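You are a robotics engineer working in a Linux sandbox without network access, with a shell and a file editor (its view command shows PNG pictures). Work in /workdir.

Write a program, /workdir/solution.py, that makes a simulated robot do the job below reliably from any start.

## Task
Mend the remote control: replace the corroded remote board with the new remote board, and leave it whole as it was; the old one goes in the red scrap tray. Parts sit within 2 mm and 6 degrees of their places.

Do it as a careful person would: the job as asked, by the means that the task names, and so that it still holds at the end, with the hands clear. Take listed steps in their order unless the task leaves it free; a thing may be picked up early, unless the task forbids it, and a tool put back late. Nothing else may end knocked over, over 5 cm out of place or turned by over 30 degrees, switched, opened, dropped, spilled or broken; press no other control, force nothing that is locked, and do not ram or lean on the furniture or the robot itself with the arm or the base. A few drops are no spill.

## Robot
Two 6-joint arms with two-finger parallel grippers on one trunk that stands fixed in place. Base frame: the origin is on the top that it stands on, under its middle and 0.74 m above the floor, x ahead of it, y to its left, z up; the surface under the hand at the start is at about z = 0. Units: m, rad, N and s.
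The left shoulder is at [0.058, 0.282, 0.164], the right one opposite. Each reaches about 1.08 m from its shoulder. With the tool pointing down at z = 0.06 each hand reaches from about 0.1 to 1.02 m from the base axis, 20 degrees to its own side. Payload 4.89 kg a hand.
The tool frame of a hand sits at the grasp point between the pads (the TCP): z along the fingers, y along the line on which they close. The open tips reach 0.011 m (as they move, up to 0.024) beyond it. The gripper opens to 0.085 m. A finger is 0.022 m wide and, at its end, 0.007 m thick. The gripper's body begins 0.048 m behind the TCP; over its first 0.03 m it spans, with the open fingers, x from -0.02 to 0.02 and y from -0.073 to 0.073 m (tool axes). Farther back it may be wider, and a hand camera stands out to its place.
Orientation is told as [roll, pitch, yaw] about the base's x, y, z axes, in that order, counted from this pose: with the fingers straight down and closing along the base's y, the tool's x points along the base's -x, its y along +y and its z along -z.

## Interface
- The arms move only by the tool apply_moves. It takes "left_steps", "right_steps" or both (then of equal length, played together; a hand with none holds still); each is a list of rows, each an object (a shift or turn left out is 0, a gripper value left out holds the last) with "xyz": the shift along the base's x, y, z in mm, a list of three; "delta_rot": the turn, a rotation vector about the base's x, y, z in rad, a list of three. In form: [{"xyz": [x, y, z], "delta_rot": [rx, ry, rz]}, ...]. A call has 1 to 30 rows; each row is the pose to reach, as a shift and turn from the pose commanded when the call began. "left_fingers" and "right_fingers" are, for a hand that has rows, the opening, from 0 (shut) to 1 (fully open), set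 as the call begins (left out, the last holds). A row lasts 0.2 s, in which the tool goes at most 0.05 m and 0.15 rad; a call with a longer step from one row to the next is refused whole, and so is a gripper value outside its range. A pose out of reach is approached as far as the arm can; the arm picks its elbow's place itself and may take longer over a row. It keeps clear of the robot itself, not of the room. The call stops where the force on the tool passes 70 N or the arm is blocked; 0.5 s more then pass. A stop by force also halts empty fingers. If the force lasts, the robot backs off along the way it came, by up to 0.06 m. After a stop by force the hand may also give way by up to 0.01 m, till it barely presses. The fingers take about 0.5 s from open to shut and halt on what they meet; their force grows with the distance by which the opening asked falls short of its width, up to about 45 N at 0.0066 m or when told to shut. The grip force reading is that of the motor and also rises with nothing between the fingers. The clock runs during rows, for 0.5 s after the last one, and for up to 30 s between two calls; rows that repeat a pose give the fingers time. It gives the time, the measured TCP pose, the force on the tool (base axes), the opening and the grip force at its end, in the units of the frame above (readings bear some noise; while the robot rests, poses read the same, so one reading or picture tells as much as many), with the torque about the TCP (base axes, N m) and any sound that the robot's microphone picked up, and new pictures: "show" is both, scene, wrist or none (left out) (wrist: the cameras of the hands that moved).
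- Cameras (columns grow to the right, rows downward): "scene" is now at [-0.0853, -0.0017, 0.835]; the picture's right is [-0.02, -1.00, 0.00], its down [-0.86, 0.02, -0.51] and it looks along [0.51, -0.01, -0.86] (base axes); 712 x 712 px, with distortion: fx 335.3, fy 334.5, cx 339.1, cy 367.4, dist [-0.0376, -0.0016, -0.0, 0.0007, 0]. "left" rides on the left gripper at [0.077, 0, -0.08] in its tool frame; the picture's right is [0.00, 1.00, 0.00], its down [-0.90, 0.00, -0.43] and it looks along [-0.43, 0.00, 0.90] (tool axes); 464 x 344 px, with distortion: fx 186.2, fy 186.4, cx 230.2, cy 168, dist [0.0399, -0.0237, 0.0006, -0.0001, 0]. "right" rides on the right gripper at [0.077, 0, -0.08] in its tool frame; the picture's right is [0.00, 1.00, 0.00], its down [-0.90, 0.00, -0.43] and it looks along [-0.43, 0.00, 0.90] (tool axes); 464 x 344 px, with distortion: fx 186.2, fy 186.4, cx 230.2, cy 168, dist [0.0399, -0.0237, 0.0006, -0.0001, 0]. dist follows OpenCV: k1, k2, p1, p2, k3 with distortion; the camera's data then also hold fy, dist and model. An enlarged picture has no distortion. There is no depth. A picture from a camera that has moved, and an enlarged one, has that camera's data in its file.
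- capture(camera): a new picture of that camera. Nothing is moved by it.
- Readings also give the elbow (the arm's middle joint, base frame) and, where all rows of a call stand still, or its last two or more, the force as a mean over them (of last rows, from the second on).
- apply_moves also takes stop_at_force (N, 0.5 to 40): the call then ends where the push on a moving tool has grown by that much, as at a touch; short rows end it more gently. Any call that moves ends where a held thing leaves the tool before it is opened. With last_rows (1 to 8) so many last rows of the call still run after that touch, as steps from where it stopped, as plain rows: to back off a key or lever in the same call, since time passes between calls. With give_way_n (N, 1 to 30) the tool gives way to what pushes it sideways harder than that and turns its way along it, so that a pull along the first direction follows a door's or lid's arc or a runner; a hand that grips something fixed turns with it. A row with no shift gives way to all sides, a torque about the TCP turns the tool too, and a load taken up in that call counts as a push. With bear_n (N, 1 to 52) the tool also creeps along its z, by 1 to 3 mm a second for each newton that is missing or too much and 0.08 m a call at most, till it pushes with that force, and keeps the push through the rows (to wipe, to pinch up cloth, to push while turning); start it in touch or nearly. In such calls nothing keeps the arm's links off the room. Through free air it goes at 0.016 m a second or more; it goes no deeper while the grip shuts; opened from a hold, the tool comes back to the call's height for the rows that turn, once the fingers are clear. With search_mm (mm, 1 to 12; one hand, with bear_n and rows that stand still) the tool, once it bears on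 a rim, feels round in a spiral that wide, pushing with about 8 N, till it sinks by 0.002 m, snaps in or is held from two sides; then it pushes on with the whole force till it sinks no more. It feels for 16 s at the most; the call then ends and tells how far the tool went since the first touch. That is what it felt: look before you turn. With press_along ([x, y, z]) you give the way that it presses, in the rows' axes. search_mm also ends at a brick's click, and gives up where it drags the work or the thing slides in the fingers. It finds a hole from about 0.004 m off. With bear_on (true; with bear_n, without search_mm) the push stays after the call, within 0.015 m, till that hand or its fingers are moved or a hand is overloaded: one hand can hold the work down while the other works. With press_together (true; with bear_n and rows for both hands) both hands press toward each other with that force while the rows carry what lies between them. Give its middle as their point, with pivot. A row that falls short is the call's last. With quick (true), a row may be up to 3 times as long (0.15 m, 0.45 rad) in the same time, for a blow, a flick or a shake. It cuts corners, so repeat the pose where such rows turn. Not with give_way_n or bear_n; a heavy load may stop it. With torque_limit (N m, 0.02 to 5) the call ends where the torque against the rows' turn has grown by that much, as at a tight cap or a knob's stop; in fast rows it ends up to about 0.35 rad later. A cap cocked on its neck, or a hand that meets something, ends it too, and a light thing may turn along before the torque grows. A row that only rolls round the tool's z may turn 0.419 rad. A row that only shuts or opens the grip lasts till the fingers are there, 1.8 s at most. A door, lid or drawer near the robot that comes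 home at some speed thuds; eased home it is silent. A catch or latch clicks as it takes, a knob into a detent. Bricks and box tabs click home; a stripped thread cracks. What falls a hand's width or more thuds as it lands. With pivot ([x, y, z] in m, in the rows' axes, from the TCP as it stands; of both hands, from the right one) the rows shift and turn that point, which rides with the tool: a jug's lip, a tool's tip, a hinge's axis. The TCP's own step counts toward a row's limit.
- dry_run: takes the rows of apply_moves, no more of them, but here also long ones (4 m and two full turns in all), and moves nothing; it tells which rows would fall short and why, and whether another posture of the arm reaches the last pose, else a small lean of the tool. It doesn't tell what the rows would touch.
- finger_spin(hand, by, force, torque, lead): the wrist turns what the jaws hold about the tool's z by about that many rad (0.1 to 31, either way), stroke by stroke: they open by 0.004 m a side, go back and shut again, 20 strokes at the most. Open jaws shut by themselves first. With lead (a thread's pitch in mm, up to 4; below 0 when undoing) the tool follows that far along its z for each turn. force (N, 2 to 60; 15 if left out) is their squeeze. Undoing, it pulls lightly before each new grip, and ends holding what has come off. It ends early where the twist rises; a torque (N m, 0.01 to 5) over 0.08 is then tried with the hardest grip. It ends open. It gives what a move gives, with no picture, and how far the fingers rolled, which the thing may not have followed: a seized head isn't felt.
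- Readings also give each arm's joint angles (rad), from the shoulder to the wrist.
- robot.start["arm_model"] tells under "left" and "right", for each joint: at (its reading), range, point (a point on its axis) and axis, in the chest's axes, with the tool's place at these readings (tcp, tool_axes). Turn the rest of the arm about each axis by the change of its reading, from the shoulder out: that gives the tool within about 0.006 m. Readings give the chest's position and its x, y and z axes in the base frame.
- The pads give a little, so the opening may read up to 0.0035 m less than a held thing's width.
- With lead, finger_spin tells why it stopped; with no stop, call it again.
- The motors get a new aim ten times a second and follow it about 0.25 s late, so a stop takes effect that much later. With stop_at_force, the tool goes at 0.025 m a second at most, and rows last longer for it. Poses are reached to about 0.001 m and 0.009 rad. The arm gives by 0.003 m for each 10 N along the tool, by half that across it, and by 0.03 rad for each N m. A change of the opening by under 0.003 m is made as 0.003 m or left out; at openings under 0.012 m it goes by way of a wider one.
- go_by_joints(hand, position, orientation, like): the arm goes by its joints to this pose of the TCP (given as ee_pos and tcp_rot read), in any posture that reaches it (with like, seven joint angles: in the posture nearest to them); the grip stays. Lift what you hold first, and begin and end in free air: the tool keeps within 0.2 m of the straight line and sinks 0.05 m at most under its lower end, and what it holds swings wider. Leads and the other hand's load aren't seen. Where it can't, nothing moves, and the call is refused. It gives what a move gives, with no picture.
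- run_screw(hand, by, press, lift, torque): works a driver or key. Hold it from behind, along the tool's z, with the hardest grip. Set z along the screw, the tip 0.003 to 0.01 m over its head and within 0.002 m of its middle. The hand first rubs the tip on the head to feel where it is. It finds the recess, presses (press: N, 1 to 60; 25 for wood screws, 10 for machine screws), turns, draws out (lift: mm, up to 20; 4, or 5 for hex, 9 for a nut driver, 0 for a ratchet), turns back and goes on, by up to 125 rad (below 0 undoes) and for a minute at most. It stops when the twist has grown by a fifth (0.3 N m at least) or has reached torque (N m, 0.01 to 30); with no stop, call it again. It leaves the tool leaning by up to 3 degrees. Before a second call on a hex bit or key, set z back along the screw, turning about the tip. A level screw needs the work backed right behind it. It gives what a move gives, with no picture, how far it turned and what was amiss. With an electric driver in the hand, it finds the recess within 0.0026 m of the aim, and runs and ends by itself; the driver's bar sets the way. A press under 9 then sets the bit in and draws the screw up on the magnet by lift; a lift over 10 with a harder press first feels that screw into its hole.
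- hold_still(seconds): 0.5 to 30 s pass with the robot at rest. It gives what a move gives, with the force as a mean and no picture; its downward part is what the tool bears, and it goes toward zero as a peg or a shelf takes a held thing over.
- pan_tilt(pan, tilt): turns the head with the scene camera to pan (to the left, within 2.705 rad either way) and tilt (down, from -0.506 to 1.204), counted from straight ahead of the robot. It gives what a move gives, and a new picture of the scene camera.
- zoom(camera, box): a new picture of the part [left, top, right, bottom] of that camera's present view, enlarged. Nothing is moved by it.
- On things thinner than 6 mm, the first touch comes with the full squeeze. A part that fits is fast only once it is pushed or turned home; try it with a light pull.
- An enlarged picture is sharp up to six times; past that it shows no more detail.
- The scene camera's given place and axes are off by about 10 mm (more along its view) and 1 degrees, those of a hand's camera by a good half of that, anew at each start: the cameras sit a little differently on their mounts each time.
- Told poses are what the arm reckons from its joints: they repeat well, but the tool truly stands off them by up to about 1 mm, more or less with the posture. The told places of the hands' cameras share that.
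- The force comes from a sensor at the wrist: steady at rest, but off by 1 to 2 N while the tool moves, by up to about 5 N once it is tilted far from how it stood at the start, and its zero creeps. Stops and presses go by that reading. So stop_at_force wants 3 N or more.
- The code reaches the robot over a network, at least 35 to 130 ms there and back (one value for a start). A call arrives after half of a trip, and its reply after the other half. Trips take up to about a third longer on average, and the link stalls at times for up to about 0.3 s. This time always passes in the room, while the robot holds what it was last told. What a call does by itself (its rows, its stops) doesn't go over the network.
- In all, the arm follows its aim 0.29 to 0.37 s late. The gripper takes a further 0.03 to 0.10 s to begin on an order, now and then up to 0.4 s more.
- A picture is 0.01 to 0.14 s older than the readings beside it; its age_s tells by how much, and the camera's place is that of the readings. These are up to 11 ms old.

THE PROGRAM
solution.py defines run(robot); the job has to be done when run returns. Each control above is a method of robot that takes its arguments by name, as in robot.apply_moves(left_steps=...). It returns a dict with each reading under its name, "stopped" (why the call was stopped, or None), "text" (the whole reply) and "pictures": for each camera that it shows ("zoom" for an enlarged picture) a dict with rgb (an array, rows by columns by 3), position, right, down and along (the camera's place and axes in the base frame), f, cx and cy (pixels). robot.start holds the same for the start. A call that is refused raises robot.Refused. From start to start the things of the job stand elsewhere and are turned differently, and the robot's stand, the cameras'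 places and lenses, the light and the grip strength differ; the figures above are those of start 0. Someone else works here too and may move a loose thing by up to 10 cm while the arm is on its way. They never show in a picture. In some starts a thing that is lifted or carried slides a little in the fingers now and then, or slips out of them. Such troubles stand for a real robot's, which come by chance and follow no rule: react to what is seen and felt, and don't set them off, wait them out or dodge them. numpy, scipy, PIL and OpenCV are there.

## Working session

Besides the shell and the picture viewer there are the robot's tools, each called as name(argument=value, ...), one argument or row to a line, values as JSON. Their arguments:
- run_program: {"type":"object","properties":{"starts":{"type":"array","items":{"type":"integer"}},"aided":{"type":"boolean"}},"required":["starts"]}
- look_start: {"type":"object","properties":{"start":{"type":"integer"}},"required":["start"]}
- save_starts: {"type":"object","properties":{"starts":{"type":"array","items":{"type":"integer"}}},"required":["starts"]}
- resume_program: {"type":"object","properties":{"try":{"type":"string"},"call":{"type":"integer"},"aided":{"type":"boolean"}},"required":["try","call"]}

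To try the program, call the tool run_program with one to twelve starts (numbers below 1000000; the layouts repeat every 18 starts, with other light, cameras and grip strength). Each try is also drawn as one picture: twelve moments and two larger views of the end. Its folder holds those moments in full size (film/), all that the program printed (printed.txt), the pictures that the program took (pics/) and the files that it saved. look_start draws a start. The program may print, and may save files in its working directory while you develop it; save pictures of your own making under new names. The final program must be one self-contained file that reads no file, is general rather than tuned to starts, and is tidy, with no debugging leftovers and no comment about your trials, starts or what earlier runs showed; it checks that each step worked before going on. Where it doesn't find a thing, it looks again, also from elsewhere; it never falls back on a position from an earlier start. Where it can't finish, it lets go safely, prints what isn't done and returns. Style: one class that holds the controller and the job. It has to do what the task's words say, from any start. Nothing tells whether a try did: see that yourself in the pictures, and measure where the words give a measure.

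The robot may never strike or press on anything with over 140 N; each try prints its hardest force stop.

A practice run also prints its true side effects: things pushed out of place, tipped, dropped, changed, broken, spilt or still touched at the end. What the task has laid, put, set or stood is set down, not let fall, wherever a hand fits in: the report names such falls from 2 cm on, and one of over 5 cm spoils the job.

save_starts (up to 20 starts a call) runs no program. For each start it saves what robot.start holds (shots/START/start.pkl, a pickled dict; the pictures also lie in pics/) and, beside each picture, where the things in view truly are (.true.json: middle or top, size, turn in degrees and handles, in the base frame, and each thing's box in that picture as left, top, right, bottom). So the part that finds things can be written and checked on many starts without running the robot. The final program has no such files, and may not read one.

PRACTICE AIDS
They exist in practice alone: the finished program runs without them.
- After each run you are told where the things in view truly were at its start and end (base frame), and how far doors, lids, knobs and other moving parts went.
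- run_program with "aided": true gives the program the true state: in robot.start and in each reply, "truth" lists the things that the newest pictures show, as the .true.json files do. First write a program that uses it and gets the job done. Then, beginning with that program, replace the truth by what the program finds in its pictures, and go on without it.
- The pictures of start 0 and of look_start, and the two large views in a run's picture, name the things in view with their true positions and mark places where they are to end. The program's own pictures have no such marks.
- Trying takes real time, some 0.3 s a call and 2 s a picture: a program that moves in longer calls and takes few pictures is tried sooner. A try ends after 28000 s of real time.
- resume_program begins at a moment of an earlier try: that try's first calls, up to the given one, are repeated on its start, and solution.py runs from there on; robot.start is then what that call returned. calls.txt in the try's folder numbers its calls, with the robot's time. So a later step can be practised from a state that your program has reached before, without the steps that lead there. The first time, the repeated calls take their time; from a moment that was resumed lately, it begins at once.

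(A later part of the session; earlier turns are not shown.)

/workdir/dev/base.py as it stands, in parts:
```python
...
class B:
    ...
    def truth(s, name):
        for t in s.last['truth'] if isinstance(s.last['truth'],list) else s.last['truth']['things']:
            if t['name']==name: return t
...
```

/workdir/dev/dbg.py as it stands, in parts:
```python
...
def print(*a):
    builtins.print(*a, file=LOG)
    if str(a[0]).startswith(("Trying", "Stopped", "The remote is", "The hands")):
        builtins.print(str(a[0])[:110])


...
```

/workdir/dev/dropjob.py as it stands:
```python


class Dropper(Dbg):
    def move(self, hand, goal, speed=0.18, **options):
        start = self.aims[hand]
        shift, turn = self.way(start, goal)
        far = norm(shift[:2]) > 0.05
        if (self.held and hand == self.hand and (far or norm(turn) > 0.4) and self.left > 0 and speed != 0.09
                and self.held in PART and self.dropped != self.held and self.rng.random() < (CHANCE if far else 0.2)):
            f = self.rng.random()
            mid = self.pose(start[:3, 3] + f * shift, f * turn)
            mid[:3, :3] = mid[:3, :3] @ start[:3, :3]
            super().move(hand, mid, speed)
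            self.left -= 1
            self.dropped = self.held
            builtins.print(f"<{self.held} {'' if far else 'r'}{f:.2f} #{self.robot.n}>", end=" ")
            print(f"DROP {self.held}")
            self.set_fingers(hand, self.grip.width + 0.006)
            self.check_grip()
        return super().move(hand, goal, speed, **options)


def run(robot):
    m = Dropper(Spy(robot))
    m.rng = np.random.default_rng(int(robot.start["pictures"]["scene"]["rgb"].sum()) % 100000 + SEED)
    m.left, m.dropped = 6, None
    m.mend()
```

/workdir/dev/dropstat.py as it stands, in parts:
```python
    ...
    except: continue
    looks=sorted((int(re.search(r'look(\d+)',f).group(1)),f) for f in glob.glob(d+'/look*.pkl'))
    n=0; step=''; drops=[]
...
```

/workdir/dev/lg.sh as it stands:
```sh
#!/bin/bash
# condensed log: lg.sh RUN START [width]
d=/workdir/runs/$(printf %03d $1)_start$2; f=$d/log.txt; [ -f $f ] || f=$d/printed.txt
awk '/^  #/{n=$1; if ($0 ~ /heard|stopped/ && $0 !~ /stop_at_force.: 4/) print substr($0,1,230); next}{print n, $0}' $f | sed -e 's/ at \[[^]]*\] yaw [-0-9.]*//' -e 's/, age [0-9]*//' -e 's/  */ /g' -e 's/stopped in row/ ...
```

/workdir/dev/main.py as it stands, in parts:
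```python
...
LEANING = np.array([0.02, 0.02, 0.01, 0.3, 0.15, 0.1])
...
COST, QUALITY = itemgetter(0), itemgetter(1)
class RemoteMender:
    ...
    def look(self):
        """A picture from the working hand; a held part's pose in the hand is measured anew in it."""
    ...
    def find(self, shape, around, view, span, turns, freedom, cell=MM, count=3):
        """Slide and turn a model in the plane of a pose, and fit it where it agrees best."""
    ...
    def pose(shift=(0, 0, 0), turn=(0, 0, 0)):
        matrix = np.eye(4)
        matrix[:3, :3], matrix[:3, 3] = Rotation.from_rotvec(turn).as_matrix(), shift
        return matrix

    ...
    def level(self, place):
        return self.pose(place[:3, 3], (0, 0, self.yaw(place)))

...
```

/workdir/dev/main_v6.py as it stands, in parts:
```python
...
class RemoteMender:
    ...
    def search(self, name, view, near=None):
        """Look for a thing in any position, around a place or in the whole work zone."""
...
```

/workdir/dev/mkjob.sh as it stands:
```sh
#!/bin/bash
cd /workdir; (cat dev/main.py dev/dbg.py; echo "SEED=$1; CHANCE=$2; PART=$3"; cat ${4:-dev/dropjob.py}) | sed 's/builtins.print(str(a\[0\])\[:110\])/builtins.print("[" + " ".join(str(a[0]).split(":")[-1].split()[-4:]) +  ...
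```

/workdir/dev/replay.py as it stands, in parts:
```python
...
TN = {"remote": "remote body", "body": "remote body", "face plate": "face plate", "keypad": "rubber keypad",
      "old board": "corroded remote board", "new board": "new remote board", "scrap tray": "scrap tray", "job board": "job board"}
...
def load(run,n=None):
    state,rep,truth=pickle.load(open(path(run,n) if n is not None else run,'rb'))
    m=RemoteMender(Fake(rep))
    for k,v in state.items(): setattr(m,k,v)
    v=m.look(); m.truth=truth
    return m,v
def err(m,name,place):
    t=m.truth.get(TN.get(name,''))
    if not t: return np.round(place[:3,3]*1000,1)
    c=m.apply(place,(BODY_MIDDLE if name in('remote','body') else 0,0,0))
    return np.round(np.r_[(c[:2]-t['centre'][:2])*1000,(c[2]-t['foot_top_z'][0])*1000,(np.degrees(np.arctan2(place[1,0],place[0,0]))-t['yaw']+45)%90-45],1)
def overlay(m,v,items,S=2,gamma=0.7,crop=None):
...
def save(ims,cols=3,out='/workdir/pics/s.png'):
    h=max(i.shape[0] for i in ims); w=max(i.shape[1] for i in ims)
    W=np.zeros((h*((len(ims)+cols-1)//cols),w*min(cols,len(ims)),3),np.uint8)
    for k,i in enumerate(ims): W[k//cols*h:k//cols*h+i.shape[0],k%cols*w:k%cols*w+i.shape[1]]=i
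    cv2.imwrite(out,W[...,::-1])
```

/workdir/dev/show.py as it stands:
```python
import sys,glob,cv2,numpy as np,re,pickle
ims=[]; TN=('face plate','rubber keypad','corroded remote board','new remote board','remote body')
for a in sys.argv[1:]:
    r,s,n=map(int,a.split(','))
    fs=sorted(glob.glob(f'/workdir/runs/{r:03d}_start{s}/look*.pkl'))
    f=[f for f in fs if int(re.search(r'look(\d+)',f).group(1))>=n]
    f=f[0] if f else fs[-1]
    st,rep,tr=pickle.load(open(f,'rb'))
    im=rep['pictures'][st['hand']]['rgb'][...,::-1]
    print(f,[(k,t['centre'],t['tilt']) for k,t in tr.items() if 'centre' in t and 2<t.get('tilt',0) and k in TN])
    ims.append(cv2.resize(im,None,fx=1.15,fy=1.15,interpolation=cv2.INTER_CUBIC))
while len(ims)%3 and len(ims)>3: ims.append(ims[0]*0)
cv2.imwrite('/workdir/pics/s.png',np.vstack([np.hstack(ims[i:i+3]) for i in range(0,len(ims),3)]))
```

run_program(
  starts=[18,19,21,22,23,25,26,29,31,32,34,35],
  aided=true,
)

```text
start 18: the program ran to its end; ended at 820 s after 504 calls; force stops 0; side effects: none; picture: runs/070_start18/film.png
truly, at the start (base frame, m): remote body middle [0.224, 0.053, 0.02], turned -93.0 degrees; new remote board middle [0.362, -0.109, 0.016], turned -91.0 degrees; rubber keypad middle [0.225, 0.073, 0.032], turned -93.0 degrees; face plate middle [0.225, 0.073, 0.026], turned -93.0 degrees; red scrap tray top [0.335, 0.116, 0.011], turned -8.0 degrees; remote control leaflet middle [0.573, 0.038, 0.133], turned -91.0 degrees; scrap tray middle [0.335, 0.116, 0.016], turned 172.0 degrees
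truly, at the end (base frame, m): remote body middle [0.223, 0.052, 0.02], turned -93.0 degrees; new remote board middle [0.224, 0.072, 0.026], turned -93.0 degrees; rubber keypad middle [0.225, 0.072, 0.032], turned -93.0 degrees; face plate middle [0.224, 0.072, 0.026], turned -93.0 degrees; corroded remote board middle [0.334, 0.117, 0.012], turned -98.0 degrees; red scrap tray top [0.335, 0.116, 0.011], turned -8.0 degrees; blue t-shirt middle [0.454, 0.701, 0.046], its own corners (two of the hem, then the upper outer ends) [[0.411, 0.603, 0.002], [0.43, 0.635, 0.001], [0.494, 0.605, 0.03], [0.479, 0.605, 0.004]], the middle of its top edge [0.475, 0.76, 0.079], 13% lying open
<face plate 0.32 #75> <keypad r0.78 #162> <old board 0.61 #260> <new board r0.19 #332> <keypad 0.29 #393> <face plate 0.39 #450> [in the scrap tray.]

start 19: the program ran to its end; ended at 887 s after 467 calls; force stops 0; side effects: none; picture: runs/070_start19/film.png
truly, at the start (base frame, m): remote body middle [0.338, 0.059, 0.02], turned -130.0 degrees; new remote board middle [0.386, -0.205, 0.016], turned -98.0 degrees; rubber keypad middle [0.351, 0.074, 0.032], turned -130.0 degrees; face plate middle [0.351, 0.074, 0.026], turned -130.0 degrees; red scrap tray top [0.381, 0.22, 0.011], turned 82.0 degrees; remote control leaflet middle [0.625, 0.015, 0.133], turned -90.0 degrees; scrap tray middle [0.381, 0.22, 0.016], turned -98.0 degrees
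truly, at the end (base frame, m): remote body middle [0.34, 0.059, 0.02], turned -130.0 degrees; new remote board middle [0.354, 0.074, 0.026], turned -130.0 degrees; rubber keypad middle [0.353, 0.075, 0.032], turned -130.0 degrees; face plate middle [0.353, 0.075, 0.026], turned -130.0 degrees; corroded remote board middle [0.381, 0.22, 0.012], turned -8.0 degrees; red scrap tray top [0.381, 0.22, 0.011], turned 82.0 degrees; blue t-shirt middle [0.504, 0.651, 0.046], its own corners (two of the hem, then the upper outer ends) [[0.461, 0.553, 0.002], [0.48, 0.585, 0.001], [0.544, 0.555, 0.03], [0.529, 0.555, 0.004]], the middle of its top edge [0.525, 0.71, 0.079], 13% lying open; scrap tray middle [0.381, 0.22, 0.016], turned -98.0 degrees
<face plate 0.17 #75> <keypad r0.21 #156> <old board 0.07 #223> <new board 0.57 #291> <keypad 0.69 #357> <face plate 0.47 #415> [in the scrap tray.]

start 21: the program ran to its end; ended at 822 s after 482 calls; force stops 0; side effects: none; picture: runs/070_start21/film.png
truly, at the start (base frame, m): remote body middle [0.297, -0.048, 0.02], turned -70.0 degrees; new remote board middle [0.428, -0.211, 0.016], turned -88.0 degrees; rubber keypad middle [0.29, -0.03, 0.032], turned -70.0 degrees; face plate middle [0.29, -0.03, 0.026], turned -70.0 degrees; red scrap tray top [0.345, 0.206, 0.011], turned 92.0 degrees; remote control leaflet middle [0.608, 0.041, 0.133], turned -91.0 degrees; scrap tray middle [0.345, 0.206, 0.016], turned -88.0 degrees; job board middle [0.344, -0.005, 0.008], turned -88.0 degrees
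truly, at the end (base frame, m): remote body middle [0.297, -0.05, 0.02], turned -71.0 degrees; new remote board middle [0.291, -0.031, 0.026], turned -71.0 degrees; rubber keypad middle [0.291, -0.031, 0.032], turned -71.0 degrees; face plate middle [0.291, -0.031, 0.026], turned -71.0 degrees; corroded remote board middle [0.345, 0.206, 0.012], turned 3.0 degrees; red scrap tray top [0.345, 0.206, 0.011], turned 92.0 degrees; blue t-shirt middle [0.503, 0.652, 0.046], its own corners (two of the hem, then the upper outer ends) [[0.461, 0.553, 0.002], [0.479, 0.585, 0.001], [0.543, 0.555, 0.03], [0.529, 0.555, 0.004]], the middle of its top edge [0.525, 0.71, 0.079], 13% lying open; scrap tray middle [0.345, 0.206, 0.016], turned -88.0 degrees
<face plate 0.05 #73> <keypad 0.63 #163> <old board r0.89 #230> <new board r0.60 #298> <keypad 0.08 #356> <face plate r0.35 #423> [in the scrap tray.]

start 22: the program ran to its end; ended at 857 s after 494 calls; force stops 0; side effects: none; picture: runs/070_start22/film.png
truly, at the start (base frame, m): remote body middle [0.238, 0.082, 0.02], turned -91.0 degrees; new remote board middle [0.378, -0.075, 0.016], turned -87.0 degrees; rubber keypad middle [0.238, 0.102, 0.032], turned -91.0 degrees; face plate middle [0.238, 0.102, 0.026], turned -91.0 degrees; red scrap tray top [0.291, 0.341, 0.011], turned 93.0 degrees; remote control leaflet middle [0.573, 0.079, 0.133], turned -91.0 degrees; job board middle [0.292, 0.13, 0.008], turned -87.0 degrees; scrap tray middle [0.291, 0.341, 0.016], turned -87.0 degrees; blue t-shirt middle [0.454, 0.751, 0.046], its own corners (two of the hem, then the upper outer ends) [[0.411, 0.653, 0.002], [0.43, 0.685, 0.001], [0.494, 0.655, 0.03], [0.479, 0.655, 0.004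]], the middle of its top edge [0.475, 0.81, 0.079], 13% lying open
truly, at the end (base frame, m): remote body middle [0.239, 0.083, 0.02], turned -91.0 degrees; new remote board middle [0.24, 0.102, 0.026], turned -92.0 degrees; rubber keypad middle [0.24, 0.103, 0.032], turned -91.0 degrees; face plate middle [0.24, 0.103, 0.026], turned -91.0 degrees; corroded remote board middle [0.292, 0.341, 0.012], turned 3.0 degrees; red scrap tray top [0.291, 0.341, 0.011], turned 93.0 degrees; scrap tray middle [0.291, 0.341, 0.016], turned -87.0 degrees; remote control leaflet middle [0.573, 0.079, 0.133], turned -91.0 degrees; blue t-shirt middle [0.454, 0.751, 0.046], its own corners (two of the hem, then the upper outer ends) [[0.411, 0.653, 0.002], [0.43, 0.685, 0.001], [0.494, 0.655, 0.03], [0.479, 0.655, 0.004]], the middle of its top edge [0.475, 0.81, 0.079], 13% lying open
<face plate 0.84 #72> <keypad 0.61 #151> <old board 0.23 #220> [needed a better grip.] <new board r0.54 #327> <keypad r0.09 #387> <face plate r0.20 #442> [in the scrap tray.]

start 23: the program ran to its end; ended at 902 s after 551 calls; force stops 0; side effects: none; picture: runs/070_start23/film.png
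truly, at the start (base frame, m): remote body middle [0.317, 0.098, 0.02], turned -82.0 degrees; new remote board middle [0.383, -0.136, 0.016], turned -89.0 degrees; rubber keypad middle [0.314, 0.118, 0.032], turned -82.0 degrees; face plate middle [0.314, 0.118, 0.026], turned -82.0 degrees; red scrap tray top [0.308, 0.282, 0.011], turned 91.0 degrees; remote control leaflet middle [0.548, 0.092, 0.133], turned -91.0 degrees; blue t-shirt middle [0.454, 0.701, 0.046], its own corners (two of the hem, then the upper outer ends) [[0.411, 0.603, 0.002], [0.43, 0.635, 0.001], [0.494, 0.605, 0.03], [0.479, 0.605, 0.004]], the middle of its top edge [0.475, 0.76, 0.079], 13% lying open; job board middle [0.303, 0.072, 0.008], turned -89.0 degrees; scrap tray middle [0.308, 0.282, 0.016], turned -89.0 degrees
truly, at the end (base frame, m): remote body middle [0.316, 0.099, 0.02], turned -82.0 degrees; new remote board middle [0.313, 0.118, 0.026], turned -81.0 degrees; rubber keypad middle [0.313, 0.118, 0.032], turned -81.0 degrees; face plate middle [0.313, 0.119, 0.026], turned -81.0 degrees; corroded remote board middle [0.307, 0.282, 0.012], turned 2.0 degrees; red scrap tray top [0.308, 0.282, 0.011], turned 91.0 degrees; scrap tray middle [0.308, 0.282, 0.016], turned -89.0 degrees; blue t-shirt middle [0.454, 0.701, 0.046], its own corners (two of the hem, then the upper outer ends) [[0.411, 0.603, 0.002], [0.43, 0.635, 0.001], [0.494, 0.605, 0.03], [0.479, 0.605, 0.004]], the middle of its top edge [0.475, 0.76, 0.079], 13% lying open; remote control leaflet middle [0.548, 0.092, 0.133], turned -91.0 degrees
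<face plate 0.69 #79> <keypad 0.12 #166> [close on the keypad.] <old board 0.86 #281> <new board 0.40 #353> <keypad 0.68 #427> <face plate 0.91 #496> [in the scrap tray.]

start 25: the program ran to its end; ended at 1013 s after 519 calls; force stops 0; side effects: none; picture: runs/070_start25/film.png
truly, at the start (base frame, m): remote body middle [0.284, 0.037, 0.02], turned -124.0 degrees; new remote board middle [0.364, -0.142, 0.016], turned -92.0 degrees; rubber keypad middle [0.295, 0.054, 0.032], turned -124.0 degrees; face plate middle [0.295, 0.054, 0.026], turned -124.0 degrees; red scrap tray top [0.31, 0.28, 0.011], turned 88.0 degrees; remote control leaflet middle [0.544, -0.043, 0.133], turned -92.0 degrees; scrap tray middle [0.31, 0.28, 0.016], turned -92.0 degrees; blue t-shirt middle [0.454, 0.701, 0.046], its own corners (two of the hem, then the upper outer ends) [[0.411, 0.603, 0.002], [0.43, 0.635, 0.001], [0.494, 0.605, 0.03], [0.479, 0.605, 0.004]], the middle of its top edge [0.475, 0.76, 0.079], 13% lying open; job board middle [0.295, 0.07, 0.008], turned -92.0 degrees
truly, at the end (base frame, m): remote body middle [0.285, 0.029, 0.02], turned -127.0 degrees; new remote board middle [0.298, 0.044, 0.026], turned -127.0 degrees; rubber keypad middle [0.297, 0.044, 0.032], turned -127.0 degrees; face plate middle [0.297, 0.044, 0.026], turned -127.0 degrees; corroded remote board middle [0.312, 0.28, 0.012], turned -2.0 degrees; red scrap tray top [0.31, 0.28, 0.011], turned 88.0 degrees; scrap tray middle [0.31, 0.28, 0.016], turned -92.0 degrees; blue t-shirt middle [0.454, 0.701, 0.046], its own corners (two of the hem, then the upper outer ends) [[0.411, 0.603, 0.002], [0.43, 0.635, 0.001], [0.494, 0.605, 0.03], [0.479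, 0.605, 0.004]], the middle of its top edge [0.475, 0.76, 0.079], 13% lying open
<keypad 0.72 #139> [MADE ROOM] <new board r0.78 #284> [needed a better grip.] <keypad 0.35 #393> <face plate 0.73 #460> [in the scrap tray.]

start 26: the program ran to its end; ended at 823 s after 493 calls; force stops 0; side effects: none; picture: runs/070_start26/film.png
truly, at the start (base frame, m): remote body middle [0.259, -0.012, 0.02], turned -90.0 degrees; new remote board middle [0.396, -0.209, 0.016], turned -94.0 degrees; rubber keypad middle [0.259, 0.008, 0.032], turned -90.0 degrees; face plate middle [0.259, 0.008, 0.026], turned -90.0 degrees; red scrap tray top [0.36, 0.214, 0.011], turned 86.0 degrees; remote control leaflet middle [0.625, -0.076, 0.133], turned -90.0 degrees; scrap tray middle [0.36, 0.214, 0.016], turned -94.0 degrees; job board middle [0.336, 0.006, 0.008], turned -94.0 degrees
truly, at the end (base frame, m): remote body middle [0.262, -0.013, 0.02], turned -90.0 degrees; new remote board middle [0.262, 0.007, 0.026], turned -90.0 degrees; rubber keypad middle [0.262, 0.007, 0.032], turned -90.0 degrees; face plate middle [0.262, 0.007, 0.026], turned -90.0 degrees; corroded remote board middle [0.36, 0.214, 0.012], turned -4.0 degrees; red scrap tray top [0.36, 0.214, 0.011], turned 86.0 degrees; blue t-shirt middle [0.504, 0.651, 0.046], its own corners (two of the hem, then the upper outer ends) [[0.461, 0.553, 0.002], [0.48, 0.585, 0.001], [0.544, 0.555, 0.03], [0.529, 0.555, 0.004]], the middle of its top edge [0.525, 0.71, 0.079], 13% lying open; scrap tray middle [0.36, 0.214, 0.016], turned -94.0 degrees
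<face plate r0.30 #75> <keypad 0.76 #162> <new board r0.55 #269> <keypad 0.04 #346> [needed a better grip.] <face plate r0.32 #434> [in the scrap tray.]

start 29: the program ran to its end; ended at 841 s after 506 calls; force stops 0; side effects: none; picture: runs/070_start29/film.png
truly, at the start (base frame, m): remote body middle [0.296, -0.051, 0.02], turned -83.0 degrees; new remote board middle [0.422, -0.211, 0.016], turned -90.0 degrees; rubber keypad middle [0.294, -0.031, 0.032], turned -83.0 degrees; face plate middle [0.294, -0.031, 0.026], turned -83.0 degrees; red scrap tray top [0.356, 0.208, 0.011], turned 90.0 degrees; remote control leaflet middle [0.61, -0.07, 0.133], turned -88.0 degrees; scrap tray middle [0.356, 0.208, 0.016], turned -90.0 degrees; job board middle [0.347, -0.002, 0.008], turned -90.0 degrees
truly, at the end (base frame, m): remote body middle [0.299, -0.05, 0.02], turned -84.0 degrees; new remote board middle [0.298, -0.03, 0.026], turned -84.0 degrees; rubber keypad middle [0.297, -0.03, 0.032], turned -84.0 degrees; face plate middle [0.297, -0.03, 0.026], turned -84.0 degrees; corroded remote board middle [0.356, 0.208, 0.012], turned 1.0 degrees; red scrap tray top [0.356, 0.208, 0.011], turned 90.0 degrees; blue t-shirt middle [0.503, 0.652, 0.046], its own corners (two of the hem, then the upper outer ends) [[0.461, 0.553, 0.002], [0.479, 0.585, 0.001], [0.543, 0.555, 0.03], [0.529, 0.555, 0.004]], the middle of its top edge [0.525, 0.71, 0.079], 13% lying open; scrap tray middle [0.356, 0.208, 0.016], turned -90.0 degrees
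<face plate 0.25 #75> <keypad 0.54 #168> <old board 0.66 #236> <new board 0.16 #314> <keypad 0.68 #374> [sit in its place.] [in the scrap tray.]

start 31: the program ran to its end; ended at 809 s after 497 calls; force stops 0; side effects: none; picture: runs/070_start31/film.png
truly, at the start (base frame, m): remote body middle [0.264, 0.095, 0.02], turned -46.0 degrees; new remote board middle [0.317, -0.149, 0.016], turned -92.0 degrees; rubber keypad middle [0.25, 0.109, 0.032], turned -46.0 degrees; face plate middle [0.25, 0.109, 0.026], turned -46.0 degrees; red scrap tray top [0.265, 0.273, 0.011], turned 88.0 degrees; remote control leaflet middle [0.506, 0.125, 0.133], turned -91.0 degrees; scrap tray middle [0.265, 0.273, 0.016], turned -92.0 degrees; blue t-shirt middle [0.404, 0.701, 0.046], its own corners (two of the hem, then the upper outer ends) [[0.361, 0.603, 0.002], [0.38, 0.635, 0.001], [0.444, 0.605, 0.03], [0.429, 0.605, 0.004]], the middle of its top edge [0.425, 0.76, 0.079], 13% lying open
truly, at the end (base frame, m): remote body middle [0.262, 0.095, 0.02], turned -45.0 degrees; new remote board middle [0.248, 0.109, 0.026], turned -45.0 degrees; rubber keypad middle [0.248, 0.109, 0.032], turned -45.0 degrees; face plate middle [0.248, 0.109, 0.026], turned -45.0 degrees; corroded remote board middle [0.271, 0.273, 0.012], turned -2.0 degrees; red scrap tray top [0.265, 0.273, 0.011], turned 88.0 degrees; remote control leaflet middle [0.506, 0.125, 0.133], turned -91.0 degrees; scrap tray middle [0.265, 0.273, 0.016], turned -92.0 degrees
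<face plate 0.58 #76> <keypad 0.32 #150> [stopped on its way.] <old board r0.02 #228> <new board 0.84 #295> <keypad 0.64 #357> <face plate r0.82 #443> [in the scrap tray.]

start 32: the program ran to its end; ended at 831 s after 477 calls; force stops 0; side effects: none; picture: runs/070_start32/film.png
truly, at the start (base frame, m): remote body middle [0.299, -0.008, 0.02], turned -88.0 degrees; new remote board middle [0.444, -0.156, 0.016], turned -86.0 degrees; rubber keypad middle [0.298, 0.012, 0.032], turned -88.0 degrees; face plate middle [0.298, 0.012, 0.026], turned -88.0 degrees; red scrap tray top [0.347, 0.258, 0.011], turned 94.0 degrees; remote control leaflet middle [0.617, 0.072, 0.133], turned -89.0 degrees; scrap tray middle [0.347, 0.258, 0.016], turned -86.0 degrees; job board middle [0.353, 0.048, 0.008], turned -86.0 degrees
truly, at the end (base frame, m): remote body middle [0.3, -0.006, 0.02], turned -89.0 degrees; new remote board middle [0.3, 0.013, 0.026], turned -89.0 degrees; rubber keypad middle [0.3, 0.013, 0.032], turned -89.0 degrees; face plate middle [0.3, 0.014, 0.026], turned -89.0 degrees; corroded remote board middle [0.347, 0.258, 0.012], turned 5.0 degrees; red scrap tray top [0.347, 0.258, 0.011], turned 94.0 degrees; scrap tray middle [0.347, 0.258, 0.016], turned -86.0 degrees; blue t-shirt middle [0.504, 0.701, 0.046], its own corners (two of the hem, then the upper outer ends) [[0.461, 0.603, 0.002], [0.48, 0.635, 0.001], [0.544, 0.605, 0.03], [0.529, 0.605, 0.004]], the middle of its top edge [0.525, 0.76, 0.079], 13% lying open; remote control leaflet middle [0.617, 0.072, 0.133], turned -89.0 degrees
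<face plate 0.66 #77> <keypad 0.34 #157> <old board 0.69 #225> <new board r0.26 #299> <keypad r0.91 #359> <face plate 0.36 #419> [in the scrap tray.]

start 34: the program ran to its end; ended at 885 s after 500 calls; force stops 0; side effects: none; picture: runs/070_start34/film.png
truly, at the start (base frame, m): remote body middle [0.313, 0.115, 0.02], turned -62.0 degrees; new remote board middle [0.346, -0.143, 0.016], turned -92.0 degrees; rubber keypad middle [0.304, 0.133, 0.032], turned -62.0 degrees; face plate middle [0.304, 0.133, 0.026], turned -62.0 degrees; red scrap tray top [0.292, 0.278, 0.011], turned 88.0 degrees; remote control leaflet middle [0.556, -0.015, 0.133], turned -87.0 degrees; blue t-shirt middle [0.454, 0.701, 0.046], its own corners (two of the hem, then the upper outer ends) [[0.411, 0.603, 0.002], [0.43, 0.635, 0.001], [0.494, 0.605, 0.03], [0.479, 0.605, 0.004]], the middle of its top edge [0.475, 0.76, 0.079], 13% lying open; scrap tray middle [0.292, 0.278, 0.016], turned -92.0 degrees; job board middle [0.277, 0.068, 0.008], turned -92.0 degrees
truly, at the end (base frame, m): remote body middle [0.312, 0.115, 0.02], turned -62.0 degrees; new remote board middle [0.303, 0.133, 0.026], turned -62.0 degrees; rubber keypad middle [0.303, 0.133, 0.032], turned -62.0 degrees; face plate middle [0.303, 0.133, 0.026], turned -62.0 degrees; corroded remote board middle [0.291, 0.278, 0.012], turned -2.0 degrees; red scrap tray top [0.292, 0.278, 0.011], turned 88.0 degrees; blue t-shirt middle [0.454, 0.701, 0.046], its own corners (two of the hem, then the upper outer ends) [[0.411, 0.603, 0.002], [0.43, 0.635, 0.001], [0.494, 0.605, 0.03], [0.479, 0.605, 0.004]], the middle of its top edge [0.475, 0.76, 0.079], 13% lying open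; scrap tray middle [0.292, 0.278, 0.016], turned -92.0 degrees
<face plate 0.34 #74> <keypad 0.54 #166> <old board 0.81 #232> <new board 0.42 #308> <keypad 0.79 #367> <face plate 0.23 #426> [longer where it was.] [in the scrap tray.]

start 35: the program ran to its end; ended at 681 s after 381 calls; force stops 0; side effects: none; picture: runs/070_start35/film.png
truly, at the start (base frame, m): remote body middle [0.329, -0.027, 0.02], turned -79.0 degrees; new remote board middle [0.437, -0.195, 0.016], turned -88.0 degrees; rubber keypad middle [0.325, -0.008, 0.032], turned -79.0 degrees; face plate middle [0.325, -0.008, 0.026], turned -79.0 degrees; red scrap tray top [0.356, 0.222, 0.011], turned 92.0 degrees; remote control leaflet middle [0.603, 0.001, 0.133], turned -89.0 degrees; scrap tray middle [0.356, 0.222, 0.016], turned -88.0 degrees; job board middle [0.354, 0.012, 0.008], turned -88.0 degrees
truly, at the end (base frame, m): remote body middle [0.327, -0.028, 0.02], turned -79.0 degrees; new remote board middle [0.323, -0.008, 0.026], turned -79.0 degrees; rubber keypad middle [0.353, -0.145, 0.034], turned -26.0 degrees; face plate middle [0.286, -0.202, 0.013], turned -88.0 degrees; corroded remote board middle [0.357, 0.221, 0.012], turned 2.0 degrees; red scrap tray top [0.356, 0.222, 0.011], turned 92.0 degrees; blue t-shirt middle [0.504, 0.651, 0.046], its own corners (two of the hem, then the upper outer ends) [[0.461, 0.553, 0.002], [0.48, 0.585, 0.001], [0.544, 0.555, 0.03], [0.529, 0.555, 0.004]], the middle of its top edge [0.525, 0.71, 0.079], 13% lying open; scrap tray middle [0.356, 0.222, 0.016], turned -88.0 degrees
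<face plate 0.97 #67> <keypad 0.01 #155> <new board r0.42 #284> <keypad 0.28 #347> [cannot find the keypad.]
```

```bash
cd /workdir; python3 dev/dropstat.py 70 70; python3 dev/show.py 70,35,343 70,35,352 70,35,357; grep -E "^  #34[3-9] " runs/070_start35/log.txt | cut -c1-200; dev/lg.sh 70 35 | tail -12
```

```text
66 drops 1 failed
face plate  ['0/9', '0/8', '0/4', '0/0', '0/0', '0/0', '0/0']
keypad      ['0/11', '0/4', '0/8', '0/0', '0/0', '1/1', '0/0']
old board   ['0/4', '0/3', '0/2', '0/0', '0/0', '0/0', '0/0']
new board   ['0/8', '0/2', '0/2', '0/0', '0/0', '0/0', '0/0']
[0, 4, 15, 30, 42, 65, 125, 181]
('070_start35', 'keypad', 'fit the keyp', 347, 65, True)
/workdir/runs/070_start35/look345.pkl []
/workdir/runs/070_start35/look353.pkl [('rubber keypad', [0.353, -0.145, 0.034], 65)]
/workdir/runs/070_start35/look357.pkl [('rubber keypad', [0.353, -0.145, 0.034], 65)]
  #343 572s l n4 [0.361, -0.2057, 0.0435] [-0.002, 0.005, -1.534] F[-0.8, -0.1, -0.6] w0.0231 g11.2 {'left_fingers': 0.223} 
  #344 574s l n5 [0.3609, -0.2053, 0.0687] [-0.002, 0.005, -1.534] F[-0.5, -0.2, -0.3] w0.0231 g11.3  
  #345 575s l n1 [0.3609, -0.2052, 0.0685] [-0.002, 0.005, -1.534] F[-0.6, 0.0, -0.3] w0.0231 g11.6 {'show': 'wrist'} 
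  #346 581s l n16 [0.3663, -0.2013, 0.0694] [-0.003, -0.002, -0.587] F[-0.4, -0.3, -0.1] w0.0231 g11.4  
  #347 583s l n4 [0.3568, -0.1536, 0.069] [-0.004, -0.002, -0.588] F[-0.2, -0.8, -0.1] w0.0231 g11.6  
  #348 584s l n4 [0.3568, -0.1537, 0.069] [-0.004, -0.002, -0.588] F[-0.4, -0.6, -0.1] w0.0435 g0.1 {'left_fingers': 0.516} 
  #349 585s l n1 [0.3568, -0.1537, 0.069] [-0.004, -0.002, -0.588] F[-0.4, -0.7, -0.1] w0.0435 g0.0  
#360 REJECT [0.29, 0.17, 0.13, 0.29] keypad tilt 45.2 | ERR xy [15.7 -3.7] z -6.2 yaw -0.0 (tilt 65)
#362 ACCEPT [0.45, 0.39, 0.25, 0.23] keypad tilt 0.4 | ERR xy [-32.9 140.2] z 10.6 yaw 37.2 (tilt 65)
#364 REJECT [0.5, 0.27, 0.25, 0.5] keypad tilt 0.9 | ERR xy [-30. 137.8] z 9.6 yaw 37.2 (tilt 65)
#366 ACCEPT [0.46, 0.28, 0.26, 0.23] keypad tilt 0.4 | ERR xy [-32.9 140. ] z 11.0 yaw 37.4 (tilt 65)
#368 REJECT [0.5, 0.27, 0.27, 0.5] keypad tilt 0.6 | ERR xy [-30.2 137.9] z 10.1 yaw 37.3 (tilt 65)
#370 ACCEPT [0.46, 0.27, 0.27, 0.25] keypad tilt 0.4 | ERR xy [-33.2 140.1] z 10.8 yaw 37.3 (tilt 65)
#372 REJECT [0.5, 0.43, 0.27, 0.5] keypad tilt 0.3 | ERR xy [-30.3 137.9] z 10.6 yaw 37.3 (tilt 65)
#374 REJECT [0.44, 0.26, 0.25, 0.25] keypad tilt 0.4 | ERR xy [-32.9 140.2] z 10.6 yaw 37.3 (tilt 65)
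#376 REJECT [0.42, 0.32, 0.31, 0.24] keypad tilt 0.9 | ERR xy [-33.7 141.5] z 12.1 yaw 37.4 (tilt 65)
#378 ACCEPT [0.45, 0.27, 0.23, 0.13] keypad tilt 0.6 | ERR xy [-32.5 139.9] z 12.1 yaw 37.1 (tilt 65)
#378 Stopped: cannot find the keypad.
#378 Not done: fit the keypad; snap the face plate on
```

View /workdir/pics/s.png

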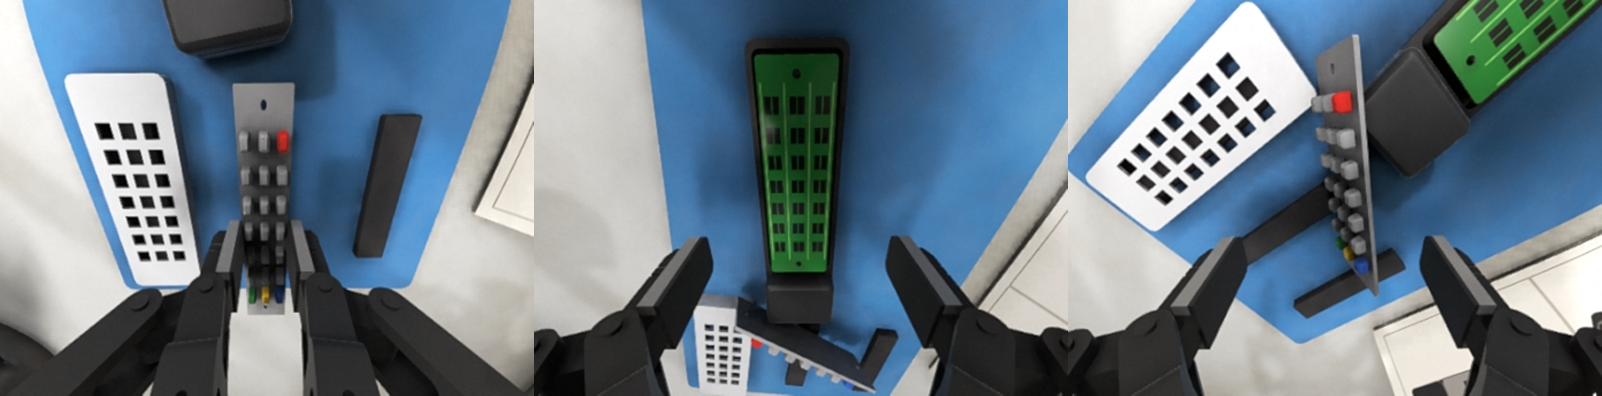

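```bash
cd /workdir; cp dev/main.py dev/main_v8.py; cat > /tmp/a.py <<'E'
exec(open('/workdir/dev/replay.py').read())
import re,time
def looks(run,lo,k=3):
    L=sorted(int(re.search(r'look(\d+)',f).group(1)) for f in glob.glob(f'runs/{run[0]:03d}_start{run[1]}/look*.pkl'))
    return [n for n in L if n>lo][:k]
ims=[]
for run,n0,name in (((70,35),347,'keypad'),((69,30),71,'face plate'),((69,34),689,'face plate'),((69,35),413,'face plate'),((69,22),297,'keypad')):
    for n in looks(run,n0+2,4)[1:]:
        m,v=load(run,n)
        if TN[name] not in m.truth: continue
        guess=m.level(m.places[name])
        res=[]
        for z in (0.016,0.024):
          guess[2,3]=m.floor+z
          for tip in (0.8,-0.8,1.2,-1.2):
            g=guess@m.pose(turn=(tip,0,0))
            for dy in (-0.02,-0.01,0,0.01,0.02):
                res+=m.find(m.shapes[name],guess@m.pose((0,dy,0),(tip,0,0)),v,(0.032,0.012),[-0.1,0,0.1],LEANING,count=2)
        p,q=max(res,key=QUALITY)
        print(run,n,name,'true tilt',m.truth[TN[name]]['tilt'],'q',round(q,2),'tilt',round(np.degrees(np.arccos(p[2,2]))),err(m,name,p),'guess',err(m,name,guess))
        ims.append(overlay(m,v,[(name,p)],S=1))
save(ims,3)
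E
python3 /tmp/a.py
```

```text
(70, 35) 357 keypad true tilt 65 q 0.41 tilt 55 [ 0.1  3.3 18.8 -0.4] guess [-2.5 -5.1 17.1 -7.8]
(70, 35) 360 keypad true tilt 65 q 0.44 tilt 54 [-0.1  3.5 16.4 -0.2] guess [-2.5 -5.1 17.1 -7.8]
(70, 35) 362 keypad true tilt 65 q 0.63 tilt 57 [-0.8  4.9 14.3  0.4] guess [-2.5 -5.1 17.1 -7.8]
(69, 30) 81 face plate true tilt 46 q 0.64 tilt 47 [-5.1 -0.6 18.9 -0.4] guess [-14.5  -1.2  23.9  -8. ]
(69, 30) 84 face plate true tilt 46 q 0.67 tilt 46 [-4.6 -1.3 17.1 -0.2] guess [-14.5  -1.2  23.9  -8. ]
(69, 30) 86 face plate true tilt 46 q 0.61 tilt 44 [-7.4 -0.5 20.6 -0.1] guess [-14.5  -1.2  23.9  -8. ]
(69, 34) 699 face plate true tilt 90 q 0.29 tilt 47 [ 7.4  0.5 31.3  1.7] guess [21.8  7.4 24.3  0.7]
(69, 34) 702 face plate true tilt 90 q 0.3 tilt 74 [17.5 -0.9 28.2 -0.4] guess [21.8  7.4 24.3  0.7]
(69, 34) 704 face plate true tilt 90 q 0.66 tilt 74 [-2.4  3.9 35.7  1.8] guess [21.8  7.4 24.3  0.7]
(69, 35) 423 face plate true tilt 90 q 0.28 tilt 71 [13.  -6.8 11.2  1. ] guess [23.5  3.8 24.1 -0. ]
(69, 35) 426 face plate true tilt 90 q 0.25 tilt 70 [38.4 39.3 21.3  3.1] guess [23.5  3.8 24.1 -0. ]
(69, 35) 428 face plate true tilt 90 q 0.52 tilt 81 [-5.7  5.2 33.6  1.3] guess [23.5  3.8 24.1 -0. ]
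(69, 22) 307 keypad true tilt 103 q 0.31 tilt 53 [ -2.7 -17.2  27.9  -0.7] guess [17.2 -0.3 25.9  0.9]
(69, 22) 310 keypad true tilt 103 q 0.38 tilt 69 [-8.3  1.7  9.2 -1. ] guess [17.2 -0.3 25.9  0.9]
(69, 22) 312 keypad true tilt 103 q 0.59 tilt 84 [ 1.9 -3.5 16.9 -0.3] guess [17.2 -0.3 25.9  0.9]
```

View /workdir/pics/s.png

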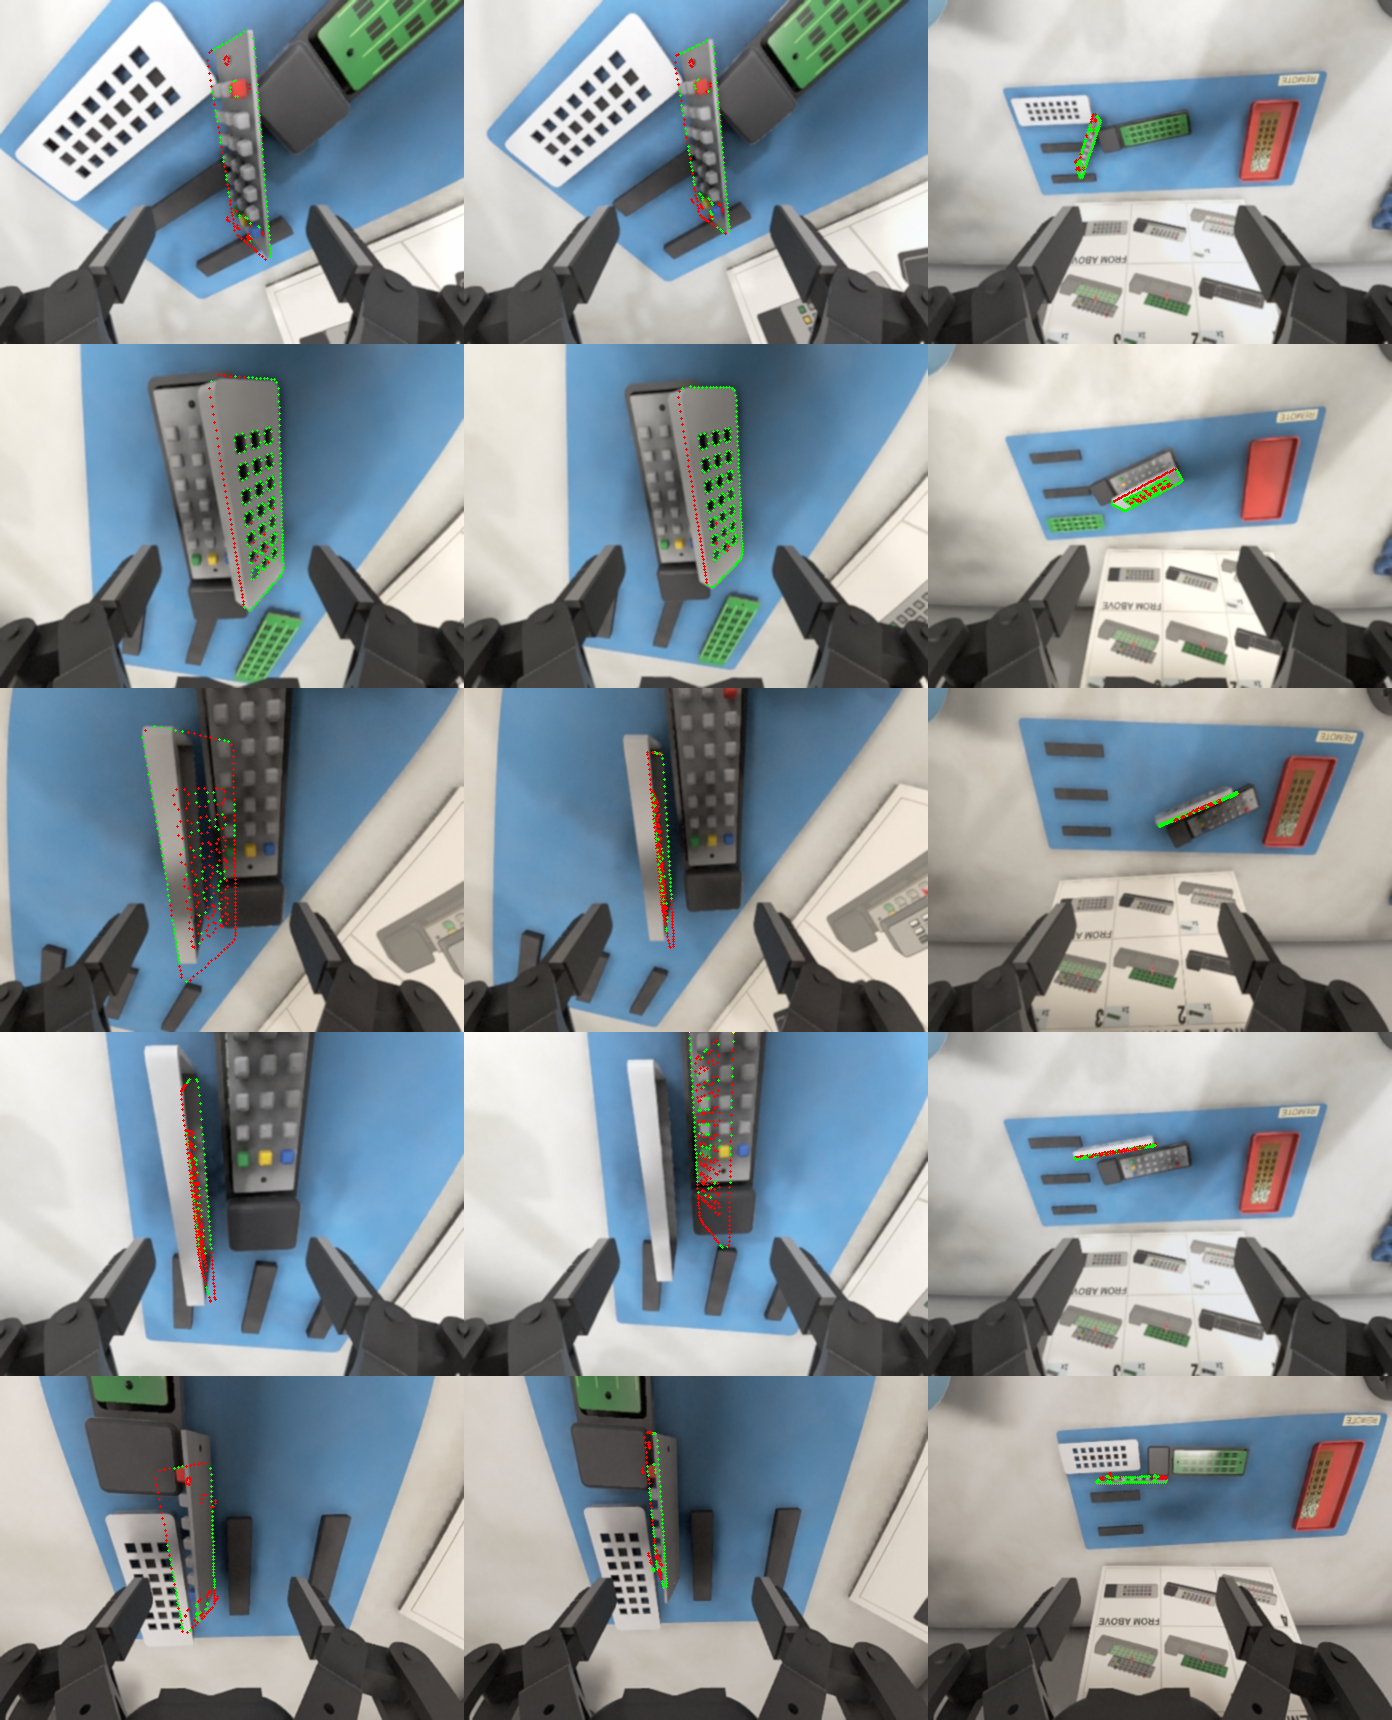

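```bash
cd /workdir; dev/mkjob.sh 73 0.95 '["old board","new board","face plate","keypad"]'
```

```text
(no output)
```

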